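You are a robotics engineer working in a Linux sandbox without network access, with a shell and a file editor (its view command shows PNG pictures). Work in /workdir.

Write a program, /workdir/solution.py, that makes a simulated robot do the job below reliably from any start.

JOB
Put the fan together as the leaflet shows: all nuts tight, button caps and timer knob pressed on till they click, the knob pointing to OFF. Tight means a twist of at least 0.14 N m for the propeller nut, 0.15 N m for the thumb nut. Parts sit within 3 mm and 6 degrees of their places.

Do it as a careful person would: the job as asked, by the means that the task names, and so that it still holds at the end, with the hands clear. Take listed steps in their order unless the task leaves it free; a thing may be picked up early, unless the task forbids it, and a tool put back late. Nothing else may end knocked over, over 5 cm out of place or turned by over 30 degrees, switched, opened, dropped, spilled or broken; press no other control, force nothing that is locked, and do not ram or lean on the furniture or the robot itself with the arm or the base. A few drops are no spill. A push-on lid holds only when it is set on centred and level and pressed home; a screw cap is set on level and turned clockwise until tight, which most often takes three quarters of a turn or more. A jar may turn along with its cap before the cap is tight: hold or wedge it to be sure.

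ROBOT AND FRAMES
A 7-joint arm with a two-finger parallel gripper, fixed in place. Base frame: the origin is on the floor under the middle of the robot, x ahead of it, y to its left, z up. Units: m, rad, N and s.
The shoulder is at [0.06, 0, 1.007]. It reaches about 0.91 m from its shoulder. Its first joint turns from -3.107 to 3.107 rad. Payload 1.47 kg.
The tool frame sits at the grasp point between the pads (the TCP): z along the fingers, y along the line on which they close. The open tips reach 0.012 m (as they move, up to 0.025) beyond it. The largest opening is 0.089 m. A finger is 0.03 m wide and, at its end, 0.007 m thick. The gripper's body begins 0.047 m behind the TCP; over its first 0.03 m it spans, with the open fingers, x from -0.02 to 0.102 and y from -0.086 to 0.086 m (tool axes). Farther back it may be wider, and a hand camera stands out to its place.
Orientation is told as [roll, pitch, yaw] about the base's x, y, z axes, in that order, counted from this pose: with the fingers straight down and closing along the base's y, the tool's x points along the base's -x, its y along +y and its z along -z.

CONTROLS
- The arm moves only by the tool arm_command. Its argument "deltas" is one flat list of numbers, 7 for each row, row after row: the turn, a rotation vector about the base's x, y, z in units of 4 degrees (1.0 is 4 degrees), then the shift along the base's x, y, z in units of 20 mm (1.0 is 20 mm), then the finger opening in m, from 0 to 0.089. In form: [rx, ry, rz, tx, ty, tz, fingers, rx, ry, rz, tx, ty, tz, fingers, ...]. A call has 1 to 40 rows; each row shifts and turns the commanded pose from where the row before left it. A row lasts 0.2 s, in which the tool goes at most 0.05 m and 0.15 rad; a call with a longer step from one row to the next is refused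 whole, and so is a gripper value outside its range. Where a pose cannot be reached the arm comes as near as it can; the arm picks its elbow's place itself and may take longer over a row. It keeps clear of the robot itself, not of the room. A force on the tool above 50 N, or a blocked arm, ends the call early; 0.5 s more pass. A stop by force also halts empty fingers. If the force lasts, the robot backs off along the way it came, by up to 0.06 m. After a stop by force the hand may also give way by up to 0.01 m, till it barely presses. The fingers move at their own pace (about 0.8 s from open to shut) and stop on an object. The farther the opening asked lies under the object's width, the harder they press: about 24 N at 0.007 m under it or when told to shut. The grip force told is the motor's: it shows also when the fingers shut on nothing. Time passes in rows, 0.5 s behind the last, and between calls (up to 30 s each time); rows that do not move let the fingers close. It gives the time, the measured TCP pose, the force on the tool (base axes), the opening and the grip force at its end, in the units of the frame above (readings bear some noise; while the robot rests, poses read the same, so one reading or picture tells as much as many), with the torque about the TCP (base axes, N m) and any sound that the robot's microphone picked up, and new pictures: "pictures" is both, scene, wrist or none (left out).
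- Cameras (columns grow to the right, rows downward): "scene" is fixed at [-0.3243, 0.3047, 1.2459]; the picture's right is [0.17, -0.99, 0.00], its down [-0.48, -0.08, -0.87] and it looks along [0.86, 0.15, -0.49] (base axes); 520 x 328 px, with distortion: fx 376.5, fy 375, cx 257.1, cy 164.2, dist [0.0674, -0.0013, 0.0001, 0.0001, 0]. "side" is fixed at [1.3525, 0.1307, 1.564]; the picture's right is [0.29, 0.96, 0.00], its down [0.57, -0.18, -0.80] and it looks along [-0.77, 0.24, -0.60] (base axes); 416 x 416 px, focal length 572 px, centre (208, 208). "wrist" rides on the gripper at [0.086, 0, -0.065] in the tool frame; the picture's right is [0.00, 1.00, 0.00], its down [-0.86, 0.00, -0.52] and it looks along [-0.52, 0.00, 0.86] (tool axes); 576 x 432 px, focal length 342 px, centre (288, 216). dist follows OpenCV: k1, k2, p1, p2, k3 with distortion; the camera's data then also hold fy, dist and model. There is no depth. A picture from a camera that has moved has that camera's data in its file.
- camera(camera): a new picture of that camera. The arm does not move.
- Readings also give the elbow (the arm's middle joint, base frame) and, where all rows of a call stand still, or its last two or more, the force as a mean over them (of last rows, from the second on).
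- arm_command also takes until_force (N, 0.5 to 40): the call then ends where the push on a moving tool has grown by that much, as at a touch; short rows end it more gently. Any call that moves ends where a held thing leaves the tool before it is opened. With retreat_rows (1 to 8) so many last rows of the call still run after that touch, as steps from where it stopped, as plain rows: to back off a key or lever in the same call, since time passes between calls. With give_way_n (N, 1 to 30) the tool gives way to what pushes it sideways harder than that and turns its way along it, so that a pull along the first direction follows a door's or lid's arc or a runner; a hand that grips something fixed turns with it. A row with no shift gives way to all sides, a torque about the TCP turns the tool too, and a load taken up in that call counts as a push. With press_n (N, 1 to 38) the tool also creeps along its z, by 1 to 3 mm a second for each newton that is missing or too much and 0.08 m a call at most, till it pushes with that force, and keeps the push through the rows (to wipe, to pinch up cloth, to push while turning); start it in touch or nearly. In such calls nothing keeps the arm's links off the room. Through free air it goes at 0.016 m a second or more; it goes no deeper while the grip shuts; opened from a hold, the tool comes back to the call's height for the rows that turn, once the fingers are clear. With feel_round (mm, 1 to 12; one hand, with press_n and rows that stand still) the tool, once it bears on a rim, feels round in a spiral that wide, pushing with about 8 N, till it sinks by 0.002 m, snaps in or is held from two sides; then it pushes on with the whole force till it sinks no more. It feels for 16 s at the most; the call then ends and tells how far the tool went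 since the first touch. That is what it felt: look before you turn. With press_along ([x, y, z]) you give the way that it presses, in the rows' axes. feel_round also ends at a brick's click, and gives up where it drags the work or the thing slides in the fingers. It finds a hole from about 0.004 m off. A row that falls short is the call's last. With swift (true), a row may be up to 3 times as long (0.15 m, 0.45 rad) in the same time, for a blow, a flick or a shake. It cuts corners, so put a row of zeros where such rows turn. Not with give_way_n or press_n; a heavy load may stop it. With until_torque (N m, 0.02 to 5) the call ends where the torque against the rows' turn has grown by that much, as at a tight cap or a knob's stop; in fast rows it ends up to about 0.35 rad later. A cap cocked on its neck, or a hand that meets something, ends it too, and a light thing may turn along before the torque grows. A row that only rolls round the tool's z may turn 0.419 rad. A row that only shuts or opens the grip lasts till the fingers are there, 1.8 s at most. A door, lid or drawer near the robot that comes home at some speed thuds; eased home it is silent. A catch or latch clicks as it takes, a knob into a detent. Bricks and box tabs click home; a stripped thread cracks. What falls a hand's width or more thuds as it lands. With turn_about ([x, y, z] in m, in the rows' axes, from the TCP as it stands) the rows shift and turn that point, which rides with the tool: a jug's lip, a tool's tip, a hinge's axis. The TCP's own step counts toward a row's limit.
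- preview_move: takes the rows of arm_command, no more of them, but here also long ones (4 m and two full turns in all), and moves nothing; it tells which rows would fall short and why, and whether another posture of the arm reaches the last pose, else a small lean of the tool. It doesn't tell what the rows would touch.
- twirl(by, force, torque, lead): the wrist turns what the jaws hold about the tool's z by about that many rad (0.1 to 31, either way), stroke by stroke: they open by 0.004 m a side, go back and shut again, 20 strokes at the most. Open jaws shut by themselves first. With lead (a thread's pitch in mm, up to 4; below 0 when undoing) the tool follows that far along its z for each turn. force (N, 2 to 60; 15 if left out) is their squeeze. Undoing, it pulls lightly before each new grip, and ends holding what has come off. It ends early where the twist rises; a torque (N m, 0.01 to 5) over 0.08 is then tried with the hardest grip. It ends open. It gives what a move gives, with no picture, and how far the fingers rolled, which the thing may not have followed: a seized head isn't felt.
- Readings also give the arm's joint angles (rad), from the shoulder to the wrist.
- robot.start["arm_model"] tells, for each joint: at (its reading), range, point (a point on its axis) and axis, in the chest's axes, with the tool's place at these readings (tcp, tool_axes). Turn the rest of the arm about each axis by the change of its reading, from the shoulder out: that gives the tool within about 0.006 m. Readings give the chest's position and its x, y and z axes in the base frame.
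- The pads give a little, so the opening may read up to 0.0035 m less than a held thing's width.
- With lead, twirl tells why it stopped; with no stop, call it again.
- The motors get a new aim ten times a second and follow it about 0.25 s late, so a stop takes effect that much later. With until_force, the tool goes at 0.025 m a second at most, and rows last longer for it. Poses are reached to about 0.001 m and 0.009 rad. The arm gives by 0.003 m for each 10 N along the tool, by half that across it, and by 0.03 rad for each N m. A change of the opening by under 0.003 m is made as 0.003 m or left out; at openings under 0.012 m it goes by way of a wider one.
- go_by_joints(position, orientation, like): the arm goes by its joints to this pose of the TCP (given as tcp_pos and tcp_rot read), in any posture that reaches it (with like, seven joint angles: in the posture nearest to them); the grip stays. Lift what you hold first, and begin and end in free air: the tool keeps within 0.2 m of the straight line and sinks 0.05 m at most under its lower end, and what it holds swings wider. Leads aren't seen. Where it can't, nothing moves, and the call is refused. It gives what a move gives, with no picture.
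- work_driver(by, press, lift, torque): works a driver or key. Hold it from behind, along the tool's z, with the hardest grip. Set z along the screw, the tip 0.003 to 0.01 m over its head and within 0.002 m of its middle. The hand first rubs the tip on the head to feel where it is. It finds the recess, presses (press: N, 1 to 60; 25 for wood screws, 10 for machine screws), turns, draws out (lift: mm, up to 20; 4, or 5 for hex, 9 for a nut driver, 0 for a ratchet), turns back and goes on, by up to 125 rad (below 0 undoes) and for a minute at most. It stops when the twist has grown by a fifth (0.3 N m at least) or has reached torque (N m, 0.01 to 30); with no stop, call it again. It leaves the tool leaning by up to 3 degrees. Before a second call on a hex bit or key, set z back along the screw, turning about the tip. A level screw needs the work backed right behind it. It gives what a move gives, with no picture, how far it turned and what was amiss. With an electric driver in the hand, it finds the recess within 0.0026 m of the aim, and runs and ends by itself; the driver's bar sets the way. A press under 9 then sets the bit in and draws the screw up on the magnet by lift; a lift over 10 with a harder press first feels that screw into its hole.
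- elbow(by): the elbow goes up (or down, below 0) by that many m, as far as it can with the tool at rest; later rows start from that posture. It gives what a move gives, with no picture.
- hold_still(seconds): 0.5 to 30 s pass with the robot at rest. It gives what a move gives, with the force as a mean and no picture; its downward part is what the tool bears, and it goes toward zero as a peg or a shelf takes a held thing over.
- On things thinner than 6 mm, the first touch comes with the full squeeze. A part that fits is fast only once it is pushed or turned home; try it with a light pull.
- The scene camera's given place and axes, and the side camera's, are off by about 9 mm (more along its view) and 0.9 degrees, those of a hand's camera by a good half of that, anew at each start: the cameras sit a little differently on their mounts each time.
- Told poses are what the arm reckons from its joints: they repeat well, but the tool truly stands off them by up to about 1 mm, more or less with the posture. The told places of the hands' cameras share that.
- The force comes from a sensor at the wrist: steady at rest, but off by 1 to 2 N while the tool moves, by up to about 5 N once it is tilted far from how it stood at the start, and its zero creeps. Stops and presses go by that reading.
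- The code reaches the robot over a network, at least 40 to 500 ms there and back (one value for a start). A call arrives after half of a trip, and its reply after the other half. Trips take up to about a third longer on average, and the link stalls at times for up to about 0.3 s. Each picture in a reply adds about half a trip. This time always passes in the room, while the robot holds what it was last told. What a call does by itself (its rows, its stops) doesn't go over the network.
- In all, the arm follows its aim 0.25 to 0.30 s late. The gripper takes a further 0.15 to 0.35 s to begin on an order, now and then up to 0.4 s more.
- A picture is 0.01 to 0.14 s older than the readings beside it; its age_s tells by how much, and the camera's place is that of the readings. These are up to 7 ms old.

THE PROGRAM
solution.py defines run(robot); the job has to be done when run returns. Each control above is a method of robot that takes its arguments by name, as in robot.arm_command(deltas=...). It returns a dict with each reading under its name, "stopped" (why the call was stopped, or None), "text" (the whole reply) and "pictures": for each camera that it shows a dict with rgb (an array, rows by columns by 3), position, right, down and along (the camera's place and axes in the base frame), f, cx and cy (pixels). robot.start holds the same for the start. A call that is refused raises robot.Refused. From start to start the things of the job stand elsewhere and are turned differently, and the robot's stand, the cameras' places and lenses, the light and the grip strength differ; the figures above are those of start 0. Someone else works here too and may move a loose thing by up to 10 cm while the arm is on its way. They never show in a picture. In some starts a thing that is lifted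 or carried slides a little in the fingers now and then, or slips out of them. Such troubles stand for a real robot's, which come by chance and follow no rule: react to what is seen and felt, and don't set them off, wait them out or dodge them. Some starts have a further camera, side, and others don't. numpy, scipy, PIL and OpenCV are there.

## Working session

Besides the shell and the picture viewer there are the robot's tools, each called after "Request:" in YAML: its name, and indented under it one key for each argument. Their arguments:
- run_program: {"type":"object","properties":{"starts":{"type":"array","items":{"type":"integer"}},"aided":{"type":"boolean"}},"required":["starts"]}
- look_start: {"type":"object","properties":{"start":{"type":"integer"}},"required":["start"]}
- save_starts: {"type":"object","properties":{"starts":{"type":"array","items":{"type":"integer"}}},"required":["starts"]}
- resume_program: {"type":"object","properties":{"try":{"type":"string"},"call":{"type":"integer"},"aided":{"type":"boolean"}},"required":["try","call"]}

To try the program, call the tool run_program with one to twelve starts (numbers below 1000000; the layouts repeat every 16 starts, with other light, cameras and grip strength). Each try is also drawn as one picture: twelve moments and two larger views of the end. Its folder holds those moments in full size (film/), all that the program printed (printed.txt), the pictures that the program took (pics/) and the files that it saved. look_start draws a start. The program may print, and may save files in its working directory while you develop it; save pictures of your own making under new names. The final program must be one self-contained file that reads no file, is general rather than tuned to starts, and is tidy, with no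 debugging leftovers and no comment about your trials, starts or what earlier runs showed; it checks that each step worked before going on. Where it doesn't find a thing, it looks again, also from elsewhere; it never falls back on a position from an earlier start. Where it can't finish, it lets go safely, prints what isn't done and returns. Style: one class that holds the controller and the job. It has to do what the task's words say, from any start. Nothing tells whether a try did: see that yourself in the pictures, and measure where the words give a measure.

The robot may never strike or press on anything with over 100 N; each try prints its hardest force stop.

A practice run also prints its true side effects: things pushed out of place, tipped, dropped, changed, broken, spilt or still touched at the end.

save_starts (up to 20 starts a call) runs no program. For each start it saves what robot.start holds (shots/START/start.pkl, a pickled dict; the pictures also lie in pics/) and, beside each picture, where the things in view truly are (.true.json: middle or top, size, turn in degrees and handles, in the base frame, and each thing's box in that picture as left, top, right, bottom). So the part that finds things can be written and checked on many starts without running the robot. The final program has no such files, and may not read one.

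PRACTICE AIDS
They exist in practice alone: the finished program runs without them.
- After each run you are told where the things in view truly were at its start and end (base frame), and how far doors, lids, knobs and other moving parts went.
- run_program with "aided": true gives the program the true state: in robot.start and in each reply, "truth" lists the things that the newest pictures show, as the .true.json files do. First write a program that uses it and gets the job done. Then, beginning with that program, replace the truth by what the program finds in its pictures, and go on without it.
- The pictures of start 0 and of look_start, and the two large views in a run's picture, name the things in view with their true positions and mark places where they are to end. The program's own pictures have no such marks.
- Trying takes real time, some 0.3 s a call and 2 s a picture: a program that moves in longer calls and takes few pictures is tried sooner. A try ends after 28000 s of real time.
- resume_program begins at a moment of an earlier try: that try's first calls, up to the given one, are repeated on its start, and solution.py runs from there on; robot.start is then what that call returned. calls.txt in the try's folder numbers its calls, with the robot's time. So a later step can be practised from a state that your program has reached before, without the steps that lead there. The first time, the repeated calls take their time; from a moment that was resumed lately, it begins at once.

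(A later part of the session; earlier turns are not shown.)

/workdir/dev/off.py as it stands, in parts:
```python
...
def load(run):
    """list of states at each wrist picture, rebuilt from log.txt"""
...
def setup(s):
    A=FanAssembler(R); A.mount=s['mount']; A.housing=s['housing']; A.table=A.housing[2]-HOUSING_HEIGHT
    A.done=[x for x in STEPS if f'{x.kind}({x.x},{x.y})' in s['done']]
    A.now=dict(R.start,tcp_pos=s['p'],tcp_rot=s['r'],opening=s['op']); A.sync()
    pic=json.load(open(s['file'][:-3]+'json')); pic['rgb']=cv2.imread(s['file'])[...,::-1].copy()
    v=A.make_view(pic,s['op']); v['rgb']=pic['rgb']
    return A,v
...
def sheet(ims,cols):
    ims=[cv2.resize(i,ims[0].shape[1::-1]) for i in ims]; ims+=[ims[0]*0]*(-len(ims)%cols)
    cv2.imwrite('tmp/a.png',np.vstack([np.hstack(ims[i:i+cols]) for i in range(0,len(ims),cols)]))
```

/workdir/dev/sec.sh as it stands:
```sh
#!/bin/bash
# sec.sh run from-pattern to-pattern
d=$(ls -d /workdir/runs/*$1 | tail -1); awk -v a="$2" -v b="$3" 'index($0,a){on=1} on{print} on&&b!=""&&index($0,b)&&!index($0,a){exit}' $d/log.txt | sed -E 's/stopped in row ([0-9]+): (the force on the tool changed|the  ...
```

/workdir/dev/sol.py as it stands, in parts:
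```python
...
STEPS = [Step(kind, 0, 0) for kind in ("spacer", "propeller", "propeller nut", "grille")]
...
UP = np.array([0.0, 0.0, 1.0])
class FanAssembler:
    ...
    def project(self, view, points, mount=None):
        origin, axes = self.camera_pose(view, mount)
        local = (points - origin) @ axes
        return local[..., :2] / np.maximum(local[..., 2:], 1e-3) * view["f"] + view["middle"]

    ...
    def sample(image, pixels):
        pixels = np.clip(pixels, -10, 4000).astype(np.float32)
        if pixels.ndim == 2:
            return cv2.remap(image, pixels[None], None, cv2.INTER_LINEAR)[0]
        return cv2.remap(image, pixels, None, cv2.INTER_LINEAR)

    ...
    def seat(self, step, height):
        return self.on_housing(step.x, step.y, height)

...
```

```bash
cd /workdir; sed -n 330,680p dev/sol.py
```

```text
    @staticmethod
    def match(edge_map, outline):
        """How well the edges follow the outline, for every place of its origin (1 is perfect)."""
        cells = np.round(outline[:, :2] / edge_map["step"]).astype(int)
        half = np.abs(cells).max()
        tx, ty = outline[:, 3], outline[:, 4]
        total = 0
        for name, value in (("cos", ty * ty - tx * tx), ("sin", -2 * tx * ty)):
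            kernel = np.zeros((2 * half + 1,) * 2, np.float32)
            np.add.at(kernel, (cells[:, 1] + half, cells[:, 0] + half), value)
            total = total + cv2.filter2D(edge_map[name], -1, kernel, borderType=cv2.BORDER_CONSTANT)
        return total / len(outline)

    def search(self, view, outline, pose, span, turns=(0.0,), step=0.002):
        """The best pose of a mostly flat outline within span of the given pose."""
        level = np.median(outline[:, 2])
        outline = outline[np.abs(outline[:, 2] - level) < 0.005]
        size = np.linalg.norm(outline[:, :2], axis=1).max()
        edge_map = self.edge_map(view, pose[:3] + level * UP, span + size + 3 * step, step)
        near = np.linalg.norm(edge_map["grid"][..., :2] - pose[:2], axis=2) <= span
        scores = np.array([self.match(edge_map, self.placed(outline, (0, 0, 0, pose[3] + turn))) * near for turn in turns])
        turn, *cell = np.unravel_index(scores.argmax(), scores.shape)
        return np.r_[edge_map["grid"][tuple(cell)][:2], pose[2], pose[3] + turns[turn]]

    def edges(self, view, outline, reach):
        """The strongest edge within reach pixels of each outline point: place, normal, found, in sight."""
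        pixels = self.project(view, outline[:, :3])
        along = self.project(view, outline[:, :3] + 1e-4 * outline[:, 3:]) - pixels
        along /= np.linalg.norm(along, axis=1, keepdims=True) + 1e-9
        normal = along[:, ::-1] * [1, -1]
        offsets = np.arange(-reach - 1, reach + 1.01, 0.25)
        across = pixels[:, None] + offsets[None, :, None] * normal[:, None]
        profile = sum(self.sample(view["image"], across + k * along[:, None]) for k in (-1, 0, 1)) / 3
        slope = np.linalg.norm(profile[:, 4:] - profile[:, :-4], axis=2)
        peak, height, index = slope.argmax(1), slope.max(1), np.arange(slope.shape[1])
        weight = np.maximum(slope - 0.6 * height[:, None], 0) * (np.abs(index - peak[:, None]) < 6)
        shift = weight @ offsets[2:-2] / (weight.sum(1) + 1e-9)
        seen = self.sample(view["free"], pixels) > 0
        found = seen & (peak > 1) & (peak < len(index) - 2) & (height > 1.5 * view["grain"])
        return pixels + shift[:, None] * normal, normal, found, seen

    def fit(self, view, model, values, leeway, reaches=(4, 2.5, 2), least=0.7):
        """Moves model(values) onto the picture's edges. Gives the values and the share of the outline that fits,
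        out of what is in sight but out of no less than the share least of the whole."""
        start = values = np.array(values, float)
        leeway = np.array(leeway, float)
        for reach in reaches:
            target, normal, found, seen = self.edges(view, model(values), reach)

            def misses(v):
                return ((self.project(view, model(v)[:, :3]) - target) * normal).sum(1)

            miss = misses(values)
            slopes = np.array([(misses(values + 0.01 * d) - miss) * 100 for d in np.diag(leeway)]).T
            for _ in range(4):
                weight = found / (1 + (miss / (0.2 * reach)) ** 2)
                change = np.linalg.solve(slopes.T * weight @ slopes + np.eye(len(values)),
                                         slopes.T @ (weight * miss) + (values - start) / leeway)
                values, miss = values - change * leeway, miss - slopes @ change
        pixel = np.linalg.norm(model(values)[:, :3] - view["origin"], axis=1) / view["f"]
        good = found & (np.abs(miss) < np.maximum(0.8, 0.0004 / pixel))
        return values, good.sum() / max(seen.sum(), least * len(seen))

    def fit_pose(self, view, outline, pose, leeway, **options):
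        return self.fit(view, lambda values: self.placed(outline, values), pose, leeway, **options)

    def fit_part(self, kind, view, pose, close):
        leeway = (0.002, 0.002, 1e-5, 0.03 if kind == "grille" else 1e-5)
        return self.fit_pose(view, self.part_outline(kind, view, pose, close), pose, leeway)

    # --------------------------------------------------------------- the housing

    def on_housing(self, x, y, z=0.0):
        return self.placed(np.array([[x, y, z, 0, 0, 0]]), self.housing)[0, :3]

    def in_housing_frame(self, point):
        return (np.asarray(point[:2]) - self.housing[:2]) @ self.hand_axes(self.housing[3], 0)[:2, :2]

    def teal_spot(self):
        """Where the largest teal patch of the scene camera's picture lies, as a list of one place or none."""
        picture = self.robot.camera(camera="scene")["pictures"]["scene"]
        hsv = cv2.cvtColor(cv2.GaussianBlur(picture["rgb"], (0, 0), 1.2), cv2.COLOR_RGB2HSV)
        mask = cv2.morphologyEx(cv2.inRange(hsv, (78, 90, 35), (100, 255, 255)), cv2.MORPH_CLOSE, np.ones((5, 5)))
        count, _, stats, middles = cv2.connectedComponentsWithStats(mask)
        if count < 2:
            return []
        pixel = (middles[1 + stats[1:, 4].argmax()] - [picture["cx"], picture["cy"]]) / picture["f"]
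        ray = np.r_[pixel, 1] @ np.array([picture["right"], picture["down"], picture["along"]])
        spot = picture["position"] + ray * (self.table + 0.05 - picture["position"][2]) / min(ray[2], -0.05)
        return [spot[:2]] if np.linalg.norm(spot - self.shoulder) < 1.0 else []

    def find_housing(self):
        """Looks down from high up: where it was last seen or seems to be, then all round."""
        spots = [] if self.housing is None else [self.housing[:2]]
        spots += self.teal_spot()
        spots += [self.shoulder[:2] + 0.58 * np.array([np.cos(a), np.sin(a)]) for a in np.arange(0, 2.2, 0.35)]
        outline = self.housing_outline()
        for spot in spots:
            pose = np.r_[spot, self.table + HOUSING_HEIGHT, 0]
            view = self.look_at(pose[:3], self.outward(spot), CAMERA_TILT, 0.31)
            pose = self.search(view, outline, pose, 0.16, np.arange(-np.pi, np.pi, 0.05), 0.003)
            pose, share = self.fit_pose(view, outline, pose, (0.01, 0.01, 0.01, 0.05), reaches=(6, 4, 2.5, 2))
            if share > 0.6:
                self.housing = pose
                return view
        raise RuntimeError("the fan housing was not found")

    def calibrate(self, first_view):
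        """Views the housing from several sides. That tells its pose and how the camera sits on the hand."""
        views = [first_view]
        for x, swing, lean, distance in ((0.0, 1.6, 0.1, 0.24), (0.09, 0.8, 0.3, 0.17), (0.03, 0, CAMERA_TILT, 0.22),
                                         (0.09, -0.8, 0.3, 0.17), (0.02, -1.6, 0.1, 0.24)):
            point = self.on_housing(x, 0)
            views.append(self.look_at(point, self.outward(point) + swing, lean, distance))
        self.solve_mount(views)

    def solve_mount(self, views):
        outline = self.housing_outline()
        poses, marks = [], []
        for view in views:
            pose = self.search(view, outline, self.housing, 0.025, (-0.025, 0, 0.025))
            pose, share = self.fit_pose(view, outline, pose, (0.01, 0.01, 0.01, 0.05), reaches=(6, 4, 2.5, 2), least=0.4)
            if share > 0.55:
                poses.append(pose)
                marks.append((view, *self.edges(view, self.placed(outline, pose), 2)[:3]))
        if len(marks) < len(views) - 1:
            raise RuntimeError("the views of the housing do not agree")

        def misses(values):
            points = self.placed(outline, values[6:10])[:, :3]
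            return np.concatenate([((self.project(view, points + play, values[:6]) - target) * normal).sum(1)[found]
                                   for play, (view, target, normal, found) in zip(values[10:].reshape(-1, 3), marks)])

        values = prior = np.r_[np.zeros(6), np.median(poses, axis=0), np.zeros(3 * len(marks))]
        leeway = np.r_[[0.004] * 3, [0.008] * 3, [1] * 4, [0.0004] * 3 * len(marks)]
        weight = 1.0
        for scale in (3, 1, 0.4, 0.4):
            values = least_squares(lambda v: np.r_[weight * misses(v), (v - prior) / leeway], values,
                                   x_scale=0.001, max_nfev=4).x
            weight = 1 / np.sqrt(1 + (misses(values) / scale) ** 2)
        self.mount, self.housing = values[:6], values[6:10]
        self.table = self.housing[2] - HOUSING_HEIGHT

    def track_housing(self, view):
        """Follows a small shift of the housing. Tells whether the view shows it clearly."""
        outline = self.housing_outline()
        starts = (self.housing, self.search(view, outline, self.housing, 0.015, (-0.03, 0, 0.03)))
        pose, share = max((self.fit_pose(view, outline, start, (0.002, 0.002, 1e-5, 0.01), least=0.2) for start in starts),
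                          key=lambda result: result[1])
        if share > 0.55:
            self.housing = pose
        return share > 0.55

    def check_housing(self):
        """Brings the housing's pose up to date from straight above it."""
        for _ in range(2):
            point = self.on_housing(0.03, 0)
            if self.track_housing(self.look_at(point, self.outward(point), CAMERA_TILT, 0.22)):
                return
            self.find_housing()
            self.housing[2] = self.table + HOUSING_HEIGHT
        raise RuntimeError("the fan housing is not seen clearly")

    # ----------------------------------------------------------- the loose parts

    def face(self, kind, view, pose, shares):
        """The colours of a part's round face at these shares of its radius, by radius and angle."""
        shape = SHAPES[kind]
        spokes = self.circle(0, 0, 0, shape.radius, 180)[:, :3]
        return self.sample(view["image"], self.project(view, np.multiply.outer(shares, spokes) + pose[:3] + shape.top * UP))

    def pointer(self, view, pose):
        """The direction of the knob's white line, or None if the face shows no such line."""
        ticks = np.arange(-50, 51) * 0.00025
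        grid = np.dstack([*np.meshgrid(ticks, ticks), np.zeros((len(ticks),) * 2)])
        spots = grid[np.linalg.norm(grid, axis=2) < ticks[-1]]
        brightness = self.sample(view["image"], self.project(view, spots + pose[:3] + SHAPES["knob"].top * UP)).mean(1)
        ground, line = np.percentile(brightness, (50, 98.5))
        weight = np.maximum(brightness - (ground + line) / 2, 0)
        if line < 1.4 * ground + 2:
            return None
        spread, axes = np.linalg.eigh(np.cov(spots[:, :2].T, aweights=weight))
        along = axes[:, 1] * np.sign(weight @ spots[:, :2] @ axes[:, 1])
        return np.arctan2(along[1], along[0]) if spread[1] > 3 * spread[0] else None

    def looks_like(self, kind, view, pose):
        middle, *rings = np.median(self.face(kind, view, pose, (0.08, 0.6, 0.82)), axis=1) + 1
        for red, green, blue in rings:
            tints = np.array([red - blue, green - (red + blue) / 2]) * 3 / (red + green + blue)
            if not all(low < tint < high for tint, (low, high) in zip(tints, COLOURS[SHAPES[kind].colour])):
                return False
        if kind == "knob":
            return self.pointer(view, pose) is not None
        return kind != "thumb nut" or middle.mean() < 0.85 * rings[0].mean()

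    def on_open_table(self, view, point):
        """Whether point lies before the leaflet, and the housing neither stands on it nor hides it."""
        origin = view["origin"]
        crossing = origin + (point - origin) * (origin[2] - self.housing[2]) / (origin[2] - point[2])
        places = np.array([self.in_housing_frame(p) for p in (point, crossing)])
        return places[0, 1] < 0.125 and (np.abs(places - [0.0275, 0]) > [0.1175, 0.09]).any(axis=1).all()

    def sightings(self, view, centre, span):
        """The loose things that a view shows on the table within span of centre."""
        origin, level = self.camera_pose(view)[0], self.table + 0.018
        edge_map = self.edge_map(view, np.r_[centre[:2], level], span + 0.02, 0.001)
        found = []
        for kind, shape in SHAPES.items():
            scale = (origin[2] - level) / (origin[2] - self.table - shape.top)
            rings = [self.circle(0, 0, 0, scale * radius, count) for radius, count in ((shape.radius, 48), (shape.bore, 24))
                     if radius]
            score = self.match(edge_map, np.vstack(rings))
            peaks = (score > (0.45 if shape.colour == "dark" else 0.65)) & (score == cv2.dilate(score, np.ones((5, 5))))
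            for point, share in zip(origin + (edge_map["grid"][peaks] - origin) / scale, score[peaks]):
                pose = np.r_[point[:2], self.table, 0]
                if not (self.on_open_table(view, point) and self.looks_like(kind, view, pose)):
                    continue
                if kind == "grille":
                    pose = self.search(view, self.grille_outline(), pose, 0.004, np.arange(-0.8, 0.8, 0.04))
                if kind in FITTINGS:
                    pose, share = self.fit_part(kind, view, pose, close=False)
                if share > shape.proof:
                    found.append(dict(kind=kind, pose=pose, score=share, range=np.linalg.norm(point - origin)))
        kept = []
        for thing in sorted(found, key=lambda thing: (thing["kind"] != "grille", -thing["score"])):
            if not any(self.overlap(thing, other) for other in kept):
                kept.append(thing)
        return kept

    @staticmethod
    def overlap(thing, other):
        girth = max(0.08 if t["kind"] == "grille" else SHAPES[t["kind"]].girth for t in (thing, other))
        return np.linalg.norm(thing["pose"][:2] - other["pose"][:2]) < girth

    def note(self, view, centre, span):
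        """Adds a view's sightings to the things known, and gives those that it showed."""
        seen = []
        for thing in self.sightings(view, centre, span):
            for known in self.things:
                if known["kind"] == thing["kind"] and np.linalg.norm((known["pose"] - thing["pose"])[:2]) < 0.016:
                    known["score"] += thing["score"]
                    if thing["range"] < max(known["range"], 0.28):
                        known.update(pose=thing["pose"], range=thing["range"])
                    seen.append(known)
                    break
            else:
                self.things.append(thing)
                seen.append(thing)
        return seen

    def forget(self, thing):
        self.things = [other for other in self.things if other is not thing]

    def survey(self):
        """Looks over the table round the housing, each time from other sides."""
        swing = (0.0, 0.7, -0.7)[self.surveys % 3]
        self.surveys += 1
        self.things = []
        self.set_grip(0.089)
        for x, y in ((0.29, -0.05), (0.19, -0.19), (0.0, -0.19), (-0.18, -0.15), (-0.19, 0.02)):
            point = self.on_housing(x, y, -HOUSING_HEIGHT)
            self.note(self.look_at(point, self.outward(point) + swing, CAMERA_TILT, 0.32), point, 0.22)

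    # ------------------------------------------------------------------ planning

    def obstacles(self, but=None):
        """Upright blocks with round corners: x, y, turn, half length, half width, corner radius, top."""
        blocks = [(*self.on_housing(0.0275, 0)[:2], self.housing[3], 0.103, 0.076, 0.015, self.housing[2])]
        for step in STEPS[3:]:
            shape = SHAPES[step.kind]
            girth, top = (shape.girth, shape.height + FITTINGS[step.kind].home) if step in self.done else (0.003, 0.018)
            if step is not but and (step in self.done or step.kind != "grille"):
                blocks.append((*self.on_housing(step.x, step.y)[:2], 0, 0, 0, girth, self.housing[2] + top))
        for thing in self.things:
            x, y, z, turn = thing["pose"]
            if not (isinstance(but, dict) and np.linalg.norm(but["pose"][:2] - (x, y)) < 0.015):
                blocks.append((x, y, 0, 0, 0, SHAPES[thing["kind"]].girth, z + SHAPES[thing["kind"]].height))
                if thing["kind"] == "grille":
                    blocks.append((x, y, turn, 0.075, 0.075, 0.01, z + 0.014))
        return np.array(blocks)

    def room(self, kind, foot, lean, headings, blocks):
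        """For each heading, the room round the open hand when it is at a part; -1 where the arm does not reach."""
        offset = self.foot_in_hand(kind, lean)
        points = self.hand_points(FITTINGS[kind].width + FINGER_ROOM)
        c, s = np.cos(blocks[:, 2]), np.sin(blocks[:, 2])
        rooms = []
        for heading in headings:
            axes = self.hand_axes(heading, lean)
            tcp = foot - axes @ offset
            raised = tcp + (self.table + TRAVEL_HEIGHT - foot[2]) * UP
            x, y, z = (tcp + points @ axes.T).T[:, :, None]
            dx, dy = x - blocks[:, 0], y - blocks[:, 1]
            beside = np.hypot(np.maximum(np.abs(dx * c + dy * s) - blocks[:, 3], 0),
                              np.maximum(np.abs(dy * c - dx * s) - blocks[:, 4], 0)) - blocks[:, 5]
            reaches = self.spare_reach(tcp, axes) > 0.008 and self.spare_reach(raised, axes) > 0.002
            rooms.append(np.maximum(beside, z - blocks[:, 6]).min() if reaches else -1.0)
        return np.array(rooms)

    def seat(self, step, height):
        return self.on_housing(step.x, step.y, height)

    def sweep(self, step, lean):
        """The headings, from the outward one to either side, that the hand can take at a step's place."""
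        foot = self.seat(step, FITTINGS[step.kind].home)
        headings = self.outward(foot) + SWINGS
        in_well = foot[2] < self.housing[2] - 0.001
        clear = self.room(step.kind, foot, lean, headings, self.obstacles(step)) > (-0.5 if in_well else 0)
        runs = np.cumsum(~clear)
        return headings[clear & (runs == np.bincount(runs, clear).argmax())]

    def working_lean(self, step):
        """The lean that gives long strokes at a step's place. An upright hand rolls fastest."""
        return max(LEANS, key=lambda lean: len(self.sweep(step, lean)) * (1.1 - lean if lean else 2))

    def plan_grasp(self, step, thing):
        """The heading and the smallest lean that leave room at the part and also serve at its place."""
        foot, blocks = thing["pose"][:3], self.obstacles(thing)
        headings = self.outward(foot) + SWINGS
        wanted = 17 if FITTINGS[step.kind].pitch else 8
        choices = []
        for lean in LEANS:
            sweep = self.sweep(step, lean)
            if len(sweep) < 3:
                continue
            merit = np.minimum(self.room(step.kind, foot, lean, headings, blocks), 0.008)
            merit -= 0.015 * lean + 0.0005 * np.abs(SWINGS) + 0.001 * max(wanted - len(sweep), 0)
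            for place, heading in self.blocked:
                if np.linalg.norm(place - foot) < 0.02:
                    merit -= 0.02 * (np.abs(headings - heading) < 0.5)
            choices.append((merit.max(), headings[merit.argmax()], lean))
        if not choices or max(choices)[0] < -0.5:
            raise RuntimeError(f"the {step.kind} is out of reach")
        return max(choices)[1:]

    # ------------------------------------------------------ picking and placing

    def holds(self, kind):
        return -0.0045 < self.now["opening"] - FITTINGS[kind].width < 0.003

    def shut_on(self, kind):
        return self.pause(1, FITTINGS[kind].width - 0.009)

    def open_from(self, kind):
        return self.pause(1, FITTINGS[kind].width + FINGER_ROOM)

    def candidate(self, kind):
        for _ in range(3):
            things = [thing for thing in self.things if thing["kind"] == kind]
            if things:
                return max(things, key=lambda thing: thing["score"])
```

```bash
cd /workdir; sed -n 680,1000p dev/sol.py; cat dev/hooks.py; cat dev/build.sh; cat dev/off.py
```

```text
                return max(things, key=lambda thing: thing["score"])
            self.survey()
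        raise RuntimeError(f"the {kind} was not found")

    def still_there(self, thing):
        """Takes a new look at a thing from above. One that has gone is forgotten, and whatever else shows is noted."""
        view, before = self.look(), thing["pose"]
        if any(other is thing for other in self.note(view, before, 0.07)):
            return True
        self.forget(thing)
        self.note(view, before, 0.13)
        return False

    def seen_close(self, thing):
        """A last look from just over a thing. It may be hidden from there, so it is only doubted once."""
        view, kind = self.look(), thing["kind"]
        pose, share = self.fit_part(kind, view, thing["pose"], close=True)
        if share > 0.5 and np.linalg.norm((pose - thing["pose"])[:2]) < 0.003 and self.looks_like(kind, view, pose):
            thing["pose"] = pose
            return True
        thing["doubts"] = thing.get("doubts", 0) + 1
        return thing["doubts"] > 1

    def pick(self, step):
        kind = step.kind
        for _ in range(6):
            thing = self.candidate(kind)
            heading, lean = self.plan_grasp(step, thing)
            offset = self.foot_in_hand(kind, lean)
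            self.rise()
            self.open_from(kind)
            self.hover(offset, thing["pose"], heading, lean)
            if not self.still_there(thing):
                continue
            heading, lean = self.plan_grasp(step, thing)
            offset = self.foot_in_hand(kind, lean)
            if abs(heading - self.heading) + abs(lean - self.lean) > 0.05:
                self.hover(offset, thing["pose"], heading, lean)
            short = self.descend(offset, thing["pose"][:3] + 0.035 * UP, heading, lean)
            if short < 0.003 and not self.seen_close(thing):
                continue
            if short > 0.003 or self.descend(offset, thing["pose"][:3], heading, lean) > 0.0025:
                self.blocked.append((thing["pose"][:3], heading))
                continue
            self.send(self.shut_on(kind) + self.pause())
            if self.holds(kind):
                tcp, axes = self.measured()
                self.load = dict(kind=kind, offset=(thing["pose"][:3] - tcp) @ axes * [1, 0, 1], lean=lean,
                                 turn=thing["pose"][3] - heading, source=thing, heading=heading)
                self.rise()
                if self.holds(kind):
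                    self.forget(thing)
                    return
                self.load = None
            self.send(self.open_from(kind))
        raise RuntimeError(f"the {kind} could not be picked up")

    def measure_load(self, view):
        """Finds how the part really lies between the fingers."""
        load = self.load
        kind, foot, frame = load["kind"], self.where(load["offset"]), self.hand_axes(self.heading, 0)
        pose = np.r_[foot, self.heading + load["turn"]]
        outline = self.part_outline(kind, view, pose, close=True)
        tilt = self.lean - load["lean"]

        def model(values):
            turn = frame @ self.hand_axes(0, tilt + values[3]) @ self.hand_axes(load["turn"] + values[4], 0)
            return np.c_[outline[:, :3] @ turn.T + foot + frame @ values[:3], outline[:, 3:] @ turn.T]

        leeway = (0.002, 0.001, 0.002, 0.03, 0.03) if kind == "grille" else (0.002, 0.001, 1e-4, 1e-5, 1e-5)
        fits = [self.fit(view, model, (x, 0, 0, 0, 0), leeway, (6, 4, 2.5, 2), 0.4) for x in (0, -0.003, 0.003, -0.006, 0.006)]
        values, share = max(fits, key=lambda result: result[1] - 10 * abs(result[0][0]))
        if share < 0.5:
            raise RuntimeError(f"the {kind} does not lie straight in the fingers")
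        load["offset"] = load["offset"] + frame @ values[:3] @ self.axes
        load["lean"] -= values[3]
        load["turn"] += values[4]
        girth = 0.12 if kind == "grille" else SHAPES[kind].girth + 0.002
        self.hide(view, self.project(view, np.vstack([self.circle(*foot[:2], foot[2] + z, girth, 24)[:, :3]
                                                      for z in (0, SHAPES[kind].top)])))

    def placing_heading(self, step):
        sweep = self.sweep(step, self.load["lean"])
        if not len(sweep):
            raise RuntimeError(f"the place of the {step.kind} is out of reach")
        if FITTINGS[step.kind].pitch:
            return sweep[-1]
        if step.kind == "grille":
            return sweep.mean() + self.wrap(self.housing[3] - self.load["turn"] - sweep.mean(), np.pi / 2)
        foot = self.seat(step, FITTINGS[step.kind].home)
        room = self.room(step.kind, foot, self.load["lean"], sweep, self.obstacles(step))
        return sweep[np.argmax(np.minimum(room, 0.01) - 0.001 * np.abs(sweep - self.outward(foot)))]

    def check_load(self):
        if not self.holds(self.load["kind"]):
            kind, self.load = self.load["kind"], None
            raise RuntimeError(f"the {kind} slipped out of the fingers")

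    def set_on(self, step):
        """Carries the part to its place and slides it on. The fingers keep hold of it."""
        kind, load = step.kind, self.load
        for _ in range(2):
            self.hover(load["offset"], self.seat(step, 0), self.placing_heading(step), load["lean"])
            self.check_load()
            view = self.look()
            self.measure_load(view)
            if kind == "grille" or self.track_housing(view):
                break
            self.check_housing()
        heading, seat = self.placing_heading(step), self.seat(step, FITTINGS[kind].on)
        self.descend(load["offset"], self.seat(step, 0.026), heading, load["lean"])
        load["free"] = self.now["force"][2]
        self.check_load()
        self.sync()
        self.clicked = False
        if self.descend(load["offset"], seat - 0.002 * UP, heading, load["lean"]) > 0.004:
            self.press(10, feel_round=4)
        self.check_load()
        if self.where(load["offset"])[2] > seat[2] + 0.003:
            raise RuntimeError(f"the {kind} did not go on")

    def let_go(self, kind):
        self.load = None
        self.send(self.open_from(kind) + self.pause())

    def put_back(self):
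        """Sets what is in the fingers down where it came from."""
        load = self.load
        if self.holds(load["kind"]):
            self.hover(load["offset"], load["source"]["pose"], load["heading"], load["lean"])
            self.descend(load["offset"], load["source"]["pose"][:3] - 0.002 * UP)
            self.things.append(load["source"])
        self.let_go(load["kind"])

    def height_on_place(self, step):
        """Looks at a step's place. Gives the height of the part's foot over the housing, or None if it is not there."""
        fitting = FITTINGS[step.kind]
        for swing, lean in ((0.0, 0.1), (0.9, 0.2), (-0.9, 0.2)):
            point = self.seat(step, fitting.home + SHAPES[step.kind].top)
            view = self.look_at(point, self.outward(point) + swing, lean + self.needed_lean(point), 0.2)
            if not self.track_housing(view):
                self.check_housing()
                continue
            fits = []
            for height in np.arange(fitting.home, fitting.on + 0.011, 0.003):
                pose = np.r_[self.seat(step, height), self.housing[3]]
                outline = self.part_outline(step.kind, view, pose, close=True)
                pose, share = self.fit_pose(view, outline, pose, (3e-4, 3e-4, 0.003, 1e-3))
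                if np.linalg.norm((pose[:3] - self.seat(step, 0))[:2]) < 0.003 and self.looks_like(step.kind, view, pose):
                    fits.append((share, pose[2] - self.housing[2]))
            if fits and max(fits)[0] > 0.6:
                return max(fits)[1]
        return None

    def needed_lean(self, point):
        return np.clip((np.linalg.norm((point - self.shoulder)[:2]) - 0.70) * 4, 0, 0.4)

    # ---------------------------------------------------- turning and pressing

    def holds_fast(self):
        """A light pull on the part in the fingers: does it resist?"""
        start, origin = self.tcp, np.zeros(3)
        for lift in np.arange(1, 6) * 0.001:
            self.send(self.path(origin, start + lift * UP))
            if self.now["force"][2] < self.load["free"] - 2.5:
                self.send(self.path(origin, start))
                return True
        return False

    def start_thread(self, step):
        """Gives the nut its first turn before the fingers let go of it."""
        load = self.load
        foot = self.tcp + self.axes @ load["offset"]
        self.send(self.path(load["offset"], foot, self.sweep(step, load["lean"])[0], load["lean"]),
                  press_n=4, press_along=[0, 0, -1])
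        self.check_load()
        if step.kind == "propeller nut" and not self.holds_fast():
            raise RuntimeError(f"the thread of the {step.kind} did not catch")

    def regrip(self, step, foot, heading, lean):
        """Opens, swings round the part to heading and shuts on it again. Gives the foot's place in the hand."""
        offset = self.foot_in_hand(step.kind, lean)
        rows = self.open_from(step.kind) + self.path(offset, foot, self.heading, lean)
        stopped = self.send(rows + self.path(offset, foot, heading, lean) + self.shut_on(step.kind))
        if stopped or not self.holds(step.kind):
            raise RuntimeError(f"the fingers lost the {step.kind}")
        return offset

    def twist(self, foot):
        """The torque with which the part resists being turned clockwise."""
        return self.now["ft_torque"][2] + np.cross(self.now["tcp_pos"] - foot, self.now["force"])[2]

    def screw_down(self, step, height, lean):
        """Runs a nut down in strokes about its own axis until it is tight."""
        fitting = FITTINGS[step.kind]
        sweep = self.sweep(step, lean)
        lead = (sweep[-1] - sweep[0]) * fitting.pitch / (2 * np.pi)
        for _ in range(int(1.7 * (fitting.on - fitting.home) / lead) + 3):
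            offset = self.regrip(step, self.seat(step, height), sweep[-1], lean)
            foot = self.seat(step, height - lead)
            rows = self.path(offset, foot, self.heading, lean) + self.path(offset, foot, sweep[0], lean)
            stopped = self.send(rows, until_torque=0.15)
            height = max(height - lead * (sweep[-1] - self.heading) / (sweep[-1] - sweep[0]), fitting.home)
            if stopped and self.tighten(step, self.seat(step, height), sweep, lean):
                return
        raise RuntimeError(f"the {step.kind} did not get tight")

    def tighten(self, step, foot, sweep, lean):
        """Turns on in small steps, and tells whether the twist came to be enough."""
        offset = self.regrip(step, foot, sweep[-1], lean)
        twists = [0.0]
        for heading in sweep[-2::-1][:16]:
            self.send(self.path(offset, foot, heading, lean))
            twists.append(self.twist(foot))
            if np.mean(twists[-2:]) > TIGHT or twists[-1] > 1.25 * TIGHT:
                return True
        return np.mean(sorted(twists)[-3:]) > 0.9 * TIGHT

    def point_to_off(self, step, lean):
        """Turns the knob, while it is still loose on its post, until its line points to OFF."""
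        sweep = self.sweep(step, lean)
        for _ in range(12):
            self.let_go("knob")
            direction = self.pointer(self.look(), self.seat(step, FITTINGS["knob"].on))
            if direction is None:
                raise RuntimeError("the knob's line is not seen")
            error = self.wrap(self.housing[3] + OFF - direction)
            if abs(error) < 0.03:
                return
            half = np.clip(error, sweep[0] - sweep[-1], sweep[-1] - sweep[0]) / 2
            foot = self.seat(step, FITTINGS["knob"].on)
            offset = self.regrip(step, foot, sweep.mean() - half, lean)
            self.send(self.path(offset, foot, sweep.mean() + half, lean))
        raise RuntimeError("the knob does not point to OFF")

    def click_home(self, step, lean):
        """Presses on the part's top with the shut finger tips until it clicks."""
        top = self.seat(step, FITTINGS[step.kind].on + SHAPES[step.kind].height)
        offset = np.array([-0.014 if lean > 0.05 else 0, 0, -self.tip_length(0)])
        self.send(self.path(offset, (self.tcp + self.axes @ offset) + 0.03 * UP))
        self.send(self.path(offset, top + 0.015 * UP, self.heading, lean) + self.pause(2, 0.0))
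        self.sync()
        self.descend(offset, top - 0.003 * UP)
        for force in (26, 32):
            if not self.clicked:
                self.press(force)
        self.rise()
        if not self.clicked:
            raise RuntimeError(f"the {step.kind} did not click")

    # ------------------------------------------------------------------- the job

    def do_step(self, step):
        kind, fitting = step.kind, FITTINGS[step.kind]
        self.pick(step)
        self.set_on(step)
        lean = self.working_lean(step)
        if fitting.pitch:
            self.start_thread(step)
            height = self.where(self.load["offset"])[2] - self.housing[2]
            self.let_go(kind)
            self.screw_down(step, np.clip(height, fitting.home, fitting.on), lean)
        elif fitting is CAP:
            self.press(16)
        elif kind == "knob":
            self.point_to_off(step, lean)
        self.let_go(kind)
        if (fitting is CAP or kind == "knob") and not self.clicked:
            self.click_home(step, lean)
        self.done.append(step)
        height = self.height_on_place(step)
        if height is None or abs(height - fitting.home) > 0.003:
            self.done.pop()
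            raise RuntimeError(f"the {kind} is not home")

    def assemble(self):
        try:
            self.calibrate(self.find_housing())
            self.survey()
            for step in STEPS:
                for attempt in range(TRIES):
                    try:
                        self.do_step(step)
                        break
                    except RuntimeError as trouble:
                        print(trouble)
                        if self.load:
                            self.put_back()
                        self.send(self.open_from(step.kind))
                        if attempt == TRIES - 1:
                            raise
        except RuntimeError as trouble:
            print("Not done:", ", ".join(step.kind for step in STEPS if step not in self.done), "-", trouble)
        self.rise()


def run(robot):
    FanAssembler(robot).assemble()


# ---------------------------------------------------------------- development log
import time, traceback
np.set_printoptions(precision=4, suppress=True, linewidth=250)
LOG = open("log.txt", "w")
KEYS = ('t','tcp_pos','tcp_rot','force','ft_torque','opening','finger_force','joint angles','stopped','text','pictures','elbow','chest position','chest axes','truth',"joints allow a turn about the tool's z of",'mean force','stops so far')
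NAME = {'shaft spacer':'spacer','orange propeller':'propeller','front grille':'grille','blue button cap':'blue cap','white button cap':'white cap','red button cap':'red cap','timer knob':'knob'}
def log(*a): print(*a, file=LOG, flush=True)
class Spy:
    def __init__(s, r): s.r = r; s.start = r.start; s.Refused = r.Refused; s.n = 0; s.pics = 0; s.truth = []; s.t = 0
    def __getattr__(s, name):
        def call(**k):
            o = getattr(s.r, name)(**k); s.n += 1; s.t = o.get('t', s.t)
            if name == 'camera':
                s.truth = o.get('truth') or []; log(f'  #{s.n} picture'); return o
            extra = [l for l in o['text'].split('\n') if l.split(':')[0] not in KEYS and l != o['stopped']]
            opts = {a: b for a, b in k.items() if a not in ('deltas', 'press_along')}
            log(f'  #{s.n}', o['t'], len(k.get('deltas', [])) // 7, opts or '', 'p', o['tcp_pos'], 'r', o['tcp_rot'], 'F', o['force'], 'T', o['ft_torque'][2], 'op', o['opening'], o['finger_force'], ('STOP ' + o['stopped'][:60]) if o['stopped'] else '', ' | '.join(extra)[:200])
            return o
        return call
def short(x):
    if isinstance(x, dict): return {k: short(v) for k, v in x.items() if k in ('kind', 'pose', 'score', 'offset', 'lean', 'turn')} if 'image' not in x else 'view'
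    if isinstance(x, Step): return f'{x.kind}({x.x},{x.y})'
    if isinstance(x, (tuple, list)): return [short(v) for v in x]
    if isinstance(x, np.ndarray): return x.round(4).tolist()
    if isinstance(x, (float, np.floating)): return round(float(x), 4)
    return x
def near_truth(self, kind, p):
    L = [t for t in self.robot.truth if NAME.get(t['name'], t['name']) == kind]
    if not L: return ''
    t = min(L, key=lambda t: np.linalg.norm(np.subtract(t['centre'][:2], p[:2])))
    return f"TRUTH {t['centre'][:2]} z {t['foot_top_z'][0]} yaw {t['yaw']} tilt {t['tilt']}"
def traced(name):
    f = getattr(FanAssembler, name)
    def g(self, *a, **k):
        if name in ('do_step', 'survey', 'put_back', 'check_housing', 'find_housing', 'click_home', 'tighten', 'screw_down', 'start_thread'): log('>>', name, short(a), 't', self.robot.t)
        try: r = f(self, *a, **k)
        except RuntimeError as e:
            log('!!', name, e); raise
        more = ''
        if name in ('track_housing', 'calibrate'): more = f"{short(self.housing)} mount {short(self.mount) if name == 'calibrate' else ''} " + near_truth(self, 'fan housing', self.housing)
        if name == 'survey': more = [(t['kind'], short(t['pose'][:2]), round(float(t['score']), 1)) for t in self.things]
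        if name in ('still_there','seen_close'): more = near_truth(self, a[0]['kind'], a[0]['pose'])
        if name == 'measure_load': p = self.where(self.load['offset']); more = f"{short(self.load)} foot {short(p)} yaw {np.degrees(self.heading + self.load['turn']):.1f} " + near_truth(self, self.load['kind'], p)
        if name == 'pick': more = short(self.load)
        if name == 'height_on_place': more = near_truth(self, a[0].kind, self.seat(a[0], 0))
        if name == 'pointer' and len(self.done) < 11: return r
        if name in ('track_housing','measure_load','height_on_place','still_there','seen_close'): more += f' shares {self.shares[-5:]}'
        log('<<', name, short(a) if name in ('still_there','seen_close') else '', short(r), more)
        return r
    setattr(FanAssembler, name, g)
for n in 'do_step survey put_back check_housing find_housing click_home tighten calibrate track_housing still_there plan_grasp measure_load pick height_on_place descend twist holds_fast pointer seen_close screw_down start_thread'.split():
    if hasattr(FanAssembler, n): traced(n)
_fit = FanAssembler.fit
def run(robot):
    t0 = time.time(); A = FanAssembler(Spy(robot))
    try: A.assemble()
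    except Exception: log(traceback.format_exc()); print(traceback.format_exc()[-400:])
    print('done', len(A.done), 'sim', A.robot.t, 'real', round(time.time() - t0))

def _fit2(self, *a, **k):
    r = _fit(self, *a, **k); self.shares = getattr(self, 'shares', [])[-7:] + [round(float(r[1]), 2)]; return r
FanAssembler.fit = _fit2
#!/bin/bash
cd /workdir; cat dev/sol.py dev/hooks.py "$@" > solution.py; python -m py_compile solution.py && wc -l dev/sol.py
import sys,glob,pickle,json,re,os; sys.path.insert(0,'dev')
from sol import *
import sol
np.set_printoptions(precision=4,suppress=True,linewidth=220)
class R: start=pickle.load(open('shots/0/start.pkl','rb'))
def load(run):
    """list of states at each wrist picture, rebuilt from log.txt"""
    run=glob.glob(f'runs/*{run}')[-1] if not run.startswith('runs') else run
    files=sorted(glob.glob(run+'/pics/*.png')); files=[f for f in files if '/000_' not in f]
    S={}; st=dict(mount=np.zeros(6),housing=None,done=[],load=None); k=0; L=open(run+'/log.txt').read().split('\n')
    for i,l in enumerate(L):
        m=re.match(r'  #(\d+) .* p (\[.*?\]) r (\[.*?\]) .* op (\S+)',l)
        if m: st.update(p=eval(m[2]),r=eval(m[3]),op=float(m[4]))
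        m=re.match(r'<< (calibrate  None|track_housing  \w+) (\[.*?\]) mount (\[.*?\])?',l)
        if m:
            st['housing']=np.array(eval(m[2]))
            if m[3]: st['mount']=np.array(eval(m[3]))
        if l.startswith('>> do_step'): st['step']=l.split("'")[1]
        if l.startswith('<< do_step'): st['done']=st['done']+[st['step']]
        if l.startswith('<< pick'): st['load']=eval(l[l.index('{'):])
        m=re.match(r'  #(\d+) picture',l)
        if m:
            if k<len(files): S[int(m[1])]=dict(st,file=files[k],next=L[i+1])
            k+=1
    return S
def setup(s):
    A=FanAssembler(R); A.mount=s['mount']; A.housing=s['housing']; A.table=A.housing[2]-HOUSING_HEIGHT
    A.done=[x for x in STEPS if f'{x.kind}({x.x},{x.y})' in s['done']]
    A.now=dict(R.start,tcp_pos=s['p'],tcp_rot=s['r'],opening=s['op']); A.sync()
    pic=json.load(open(s['file'][:-3]+'json')); pic['rgb']=cv2.imread(s['file'])[...,::-1].copy()
    v=A.make_view(pic,s['op']); v['rgb']=pic['rgb']
    return A,v
def crop(A,v,outline,size=130,scale=3,text='',colour=(0,255,255),gain=1):
    px=A.project(v,outline[:,:3]); m=(px.max(0)+px.min(0))/2
    im=v['rgb'][...,::-1].copy(); 
    if gain!=1: im=(255*(im/255.)**(1/gain)).astype(np.uint8)
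    im[v['free']==0,0]//=2
    im=cv2.resize(cv2.getRectSubPix(im,(size,size),tuple(map(float,m))),None,fx=scale,fy=scale,interpolation=cv2.INTER_CUBIC)
    for p in (px-m)*scale+size*scale/2-0.5: cv2.circle(im,tuple(np.round(p).astype(int)),1 if scale>2 else 0,colour,-1)
    cv2.putText(im,text,(3,14),0,0.45,(0,0,255),1); return im
def sheet(ims,cols):
    ims=[cv2.resize(i,ims[0].shape[1::-1]) for i in ims]; ims+=[ims[0]*0]*(-len(ims)%cols)
    cv2.imwrite('tmp/a.png',np.vstack([np.hstack(ims[i:i+cols]) for i in range(0,len(ims),cols)]))
```

```bash
cd /workdir; ls runs | tail -30; cat dev/s2.sh; cat dev/t7.py; dev/s2.sh 029_start36 "<< pick  None {'kind': 'knob" "!! do_step" 200 | head -90
```

```text
025_start16
025_start19
025_start20
025_start22
025_start23
025_start25
025_start26
025_start27
025_start28
025_start29
025_start30
025_start31
026_start16
026_start17
027_start16
027_start17
027_start18
027_start24
028_start16
028_start17
028_start18
028_start24
029_start33
029_start35
029_start36
029_start37
029_start39
029_start40
029_start43
029_start47
#!/bin/bash
/workdir/dev/sec.sh "$1" "$2" "$3" ${4:-200} | grep -v "still_there\|seen_close\|descend " | sed -E 's/ r \[[-0-9.]+, / r [/; s/\{until_torque: 0.15\}/UT/; s/\{until_force: 4\}/UF/; s/ mount  TRUTH/ TRUTH/; s/ shares .*//'
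# offline re-check of in-hand, close and placed fits on logged runs
exec(open('dev/off.py').read())
import collections
R_=collections.defaultdict(list)
_fit=FanAssembler.fit
def f2(self,*a,**k):
    r=_fit(self,*a,**k); self.shares=getattr(self,'shares',[])+[round(float(r[1]),2)]; return r
FanAssembler.fit=f2
for run in sys.argv[1:]:
    S=load(run); L=open(glob.glob('runs/'+run)[0]+'/log.txt').read()
    for n,s in S.items():
        nx=s['next']; after=L[L.index(f'#{n} picture'):].split('\n')[1:8]
        if s['housing'] is None: continue
        A,v=setup(s)
        if 'measure_load' in nx:
            A.load=dict(s['load'],offset=np.array(s['load']['offset'])); o=A.load['offset'].copy(); k=A.load['kind']
            try: A.measure_load(v)
            except RuntimeError: pass
            R_['hand',k].append((max(A.shares),*((A.load['offset']-o)*1000).round(1)))
        elif any('seen_close' in a for a in after[:2]):
            a=[a for a in after if 'seen_close' in a][0]; k=re.search(r"'kind': '(.*?)'",a)[1]; pose=np.array(eval(re.search(r"'pose': (\[.*?\])",a)[1]))
            p,q=A.fit_part(k,v,pose,close=True); R_['close',k].append((round(q,2),A.looks_like(k,v,p)))
        elif any('height_on_place' in a for a in after) and 'track_housing' in nx and not any('#' in a for a in after[:[i for i,a in enumerate(after) if 'height_on_place' in a][0]]):
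            st=[x for x in STEPS if f'{x.kind}({x.x},{x.y})'==s['step']][0]; A.done.append(st)
            A.look_at=lambda *a: v
            h=A.height_on_place(st); R_['place',st.kind].append((max(A.shares[2:]),None if h is None else round((h-FITTINGS[st.kind].home)*1000,1)))
for k in sorted(R_): print(k,' '.join('/'.join(str(x)[:4] for x in t) for t in R_[k]))
<< pick  None {kind: knob, offset: [-0.0057, 0.0, -0.0318], lean: 0.2, turn: -0.8757}
  #377 1009.2 8  p [0.3476, 0.6658, 0.9174] r [0.199, -3.077] F [0.6, 0.8, -1.0] T -0.03 op 0.0328 27.0  
<< measure_load  None {kind: knob, offset: [-0.0051, -0.0003, -0.0319], lean: 0.2, turn: -0.8757} foot [0.3489, 0.6655, 0.8851] yaw -46.5 TRUTH [0.349, 0.666] z 0.884 yaw 92.0 tilt 0
<< track_housing  True [0.2324, 0.6138, 0.8062, 0.0105] TRUTH [0.26, 0.614] z 0.74 yaw 1.0 tilt 0
  #379 1012.7 3 UF p [0.347, 0.6672, 0.865] r [0.206, -3.079] F [0.5, 0.9, -0.8] T -0.03 op 0.0328 27.4  
  #380 1014.6 2 UF p [0.3469, 0.667, 0.8484] r [0.197, -3.079] F [0.2, 0.9, -0.9] T -0.03 op 0.0328 27.3 STOP r2 the force on the tool changed
  #381 1020.5 8 {press_n: 10, feel_round: 4} p [0.3469, 0.6642, 0.8431] r [0.204, -3.089] F [0.2, -2.7, 1.3] T -0.03 op 0.0328 27.4 STOP r8 it sank and bearsnt since the first touch: [-0.0001,
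  #382 1022.3 2  p [0.3466, 0.6657, 0.8432] r [0.203, -3.09] F [0.4, 0.6, -0.9] T -0.02 op 0.0449 0.0  
<< pointer  -3.1062 
  #384 1028.2 21  p [0.3479, 0.6648, 0.8438] r [0.283, -0.773] F [-1.8, -2.0, 1.0] T 0.03 op 0.0328 22.4  
  #385 1030.9 10  p [0.3479, 0.6651, 0.844] r [0.281, -2.077] F [0.8, 0.3, -0.6] T 0.0 op 0.0328 22.5  
  #386 1032.2 2  p [0.3477, 0.6657, 0.8441] r [0.281, -2.077] F [1.2, 0.9, -1.0] T -0.01 op 0.0449 0.0  
<< pointer  1.8378 
  #388 1035.8 9  p [0.3476, 0.6658, 0.8435] r [0.277, -1.295] F [-0.5, 0.8, -0.5] T 0.01 op 0.0328 22.3  
  #389 1036.9 2  p [0.3472, 0.6656, 0.8435] r [0.278, -1.558] F [1.1, 0.9, -0.9] T 0.03 op 0.0328 22.0  
  #390 1038.4 2  p [0.3473, 0.6656, 0.8435] r [0.278, -1.558] F [0.5, 0.7, -0.9] T 0.02 op 0.0449 0.2  
<< pointer  1.5569 
  #392 1039.7 2  p [0.3473, 0.6656, 0.8435] r [0.278, -1.558] F [0.6, 0.8, -0.8] T 0.03 op 0.0449 0.1  
>> click_home [knob(0.116,0.052), 0.28] t 1039.7
  #393 1040.7 1  p [0.3475, 0.6659, 0.8747] r [0.279, -1.558] F [0.7, 1.0, -0.6] T 0.02 op 0.0449 0.1  
  #394 1042.5 3  p [0.348, 0.6734, 0.8717] r [0.279, -1.558] F [0.5, 1.1, -1.1] T 0.02 op 0.0 20.6  
  #395 1044.4 2 UF p [0.348, 0.6741, 0.8559] r [0.278, -1.552] F [0.7, 1.3, -0.1] T 0.02 op 0.0 20.9 STOP r2 the force on the tool changed
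  #396 1046.7 8 {press_n: 26} p [0.3481, 0.6758, 0.8549] r [0.288, -1.552] F [-4.6, -9.5, 25.7] T -0.02 op 0.0 21.9  
  #397 1049.0 8 {press_n: 32} p [0.3482, 0.6762, 0.8549] r [0.288, -1.552] F [-6.1, -13.0, 31.5] T -0.03 op 0.0 21.9  
  #398 1050.8 2  p [0.3468, 0.6738, 0.8841] r [0.285, -1.552] F [0.8, 0.9, -1.2] T 0.03 op 0.0 20.6  
!! click_home the knob did not click
!! do_step the knob did not click
```

```bash
cd /workdir; cat > dev/t8.py <<'EOF'
# gather rectified knob faces at the place
exec(open('dev/off.py').read())
faces=[]
for run in ['029_start35','029_start36','029_start37','029_start39','029_start40','029_start47','028_start16','028_start18','028_start17','028_start24']:
    S=load(run)
    for n,s in S.items():
        if s['housing'] is None or not s.get('step','').startswith('knob'): continue
        if 'pointer' in s['next'] and s['op']>0.04 and s['p'][2]<0.87 and s['p'][2]>0.83:
            A,v=setup(s); pose=A.seat(STEPS[-1],0.005)
            if np.linalg.norm(pose[:2]-s['p'][:2])>0.02: continue
            ticks=np.arange(-70,71)*0.00025
            grid=np.dstack([*np.meshgrid(ticks,ticks),np.zeros((len(ticks),)*2)])
            im=A.sample(v['image'],A.project(v,grid+pose+0.017*UP))
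            faces.append((run,n,im,s['next']))
pickle.dump(faces,open('tmp/faces.pkl','wb')); print(len(faces))
ims=[]
for run,n,im,nx in faces:
    i=np.ascontiguousarray((255*(im[...,::-1]/255)**0.7).astype(np.uint8)); cv2.putText(i,f'{run[-2:]} {n} {nx[12:18]}',(2,12),0,0.4,(0,0,255),1); ims.append(i)
sheet(ims,10)
EOF
python dev/t8.py
```

```text
47
```

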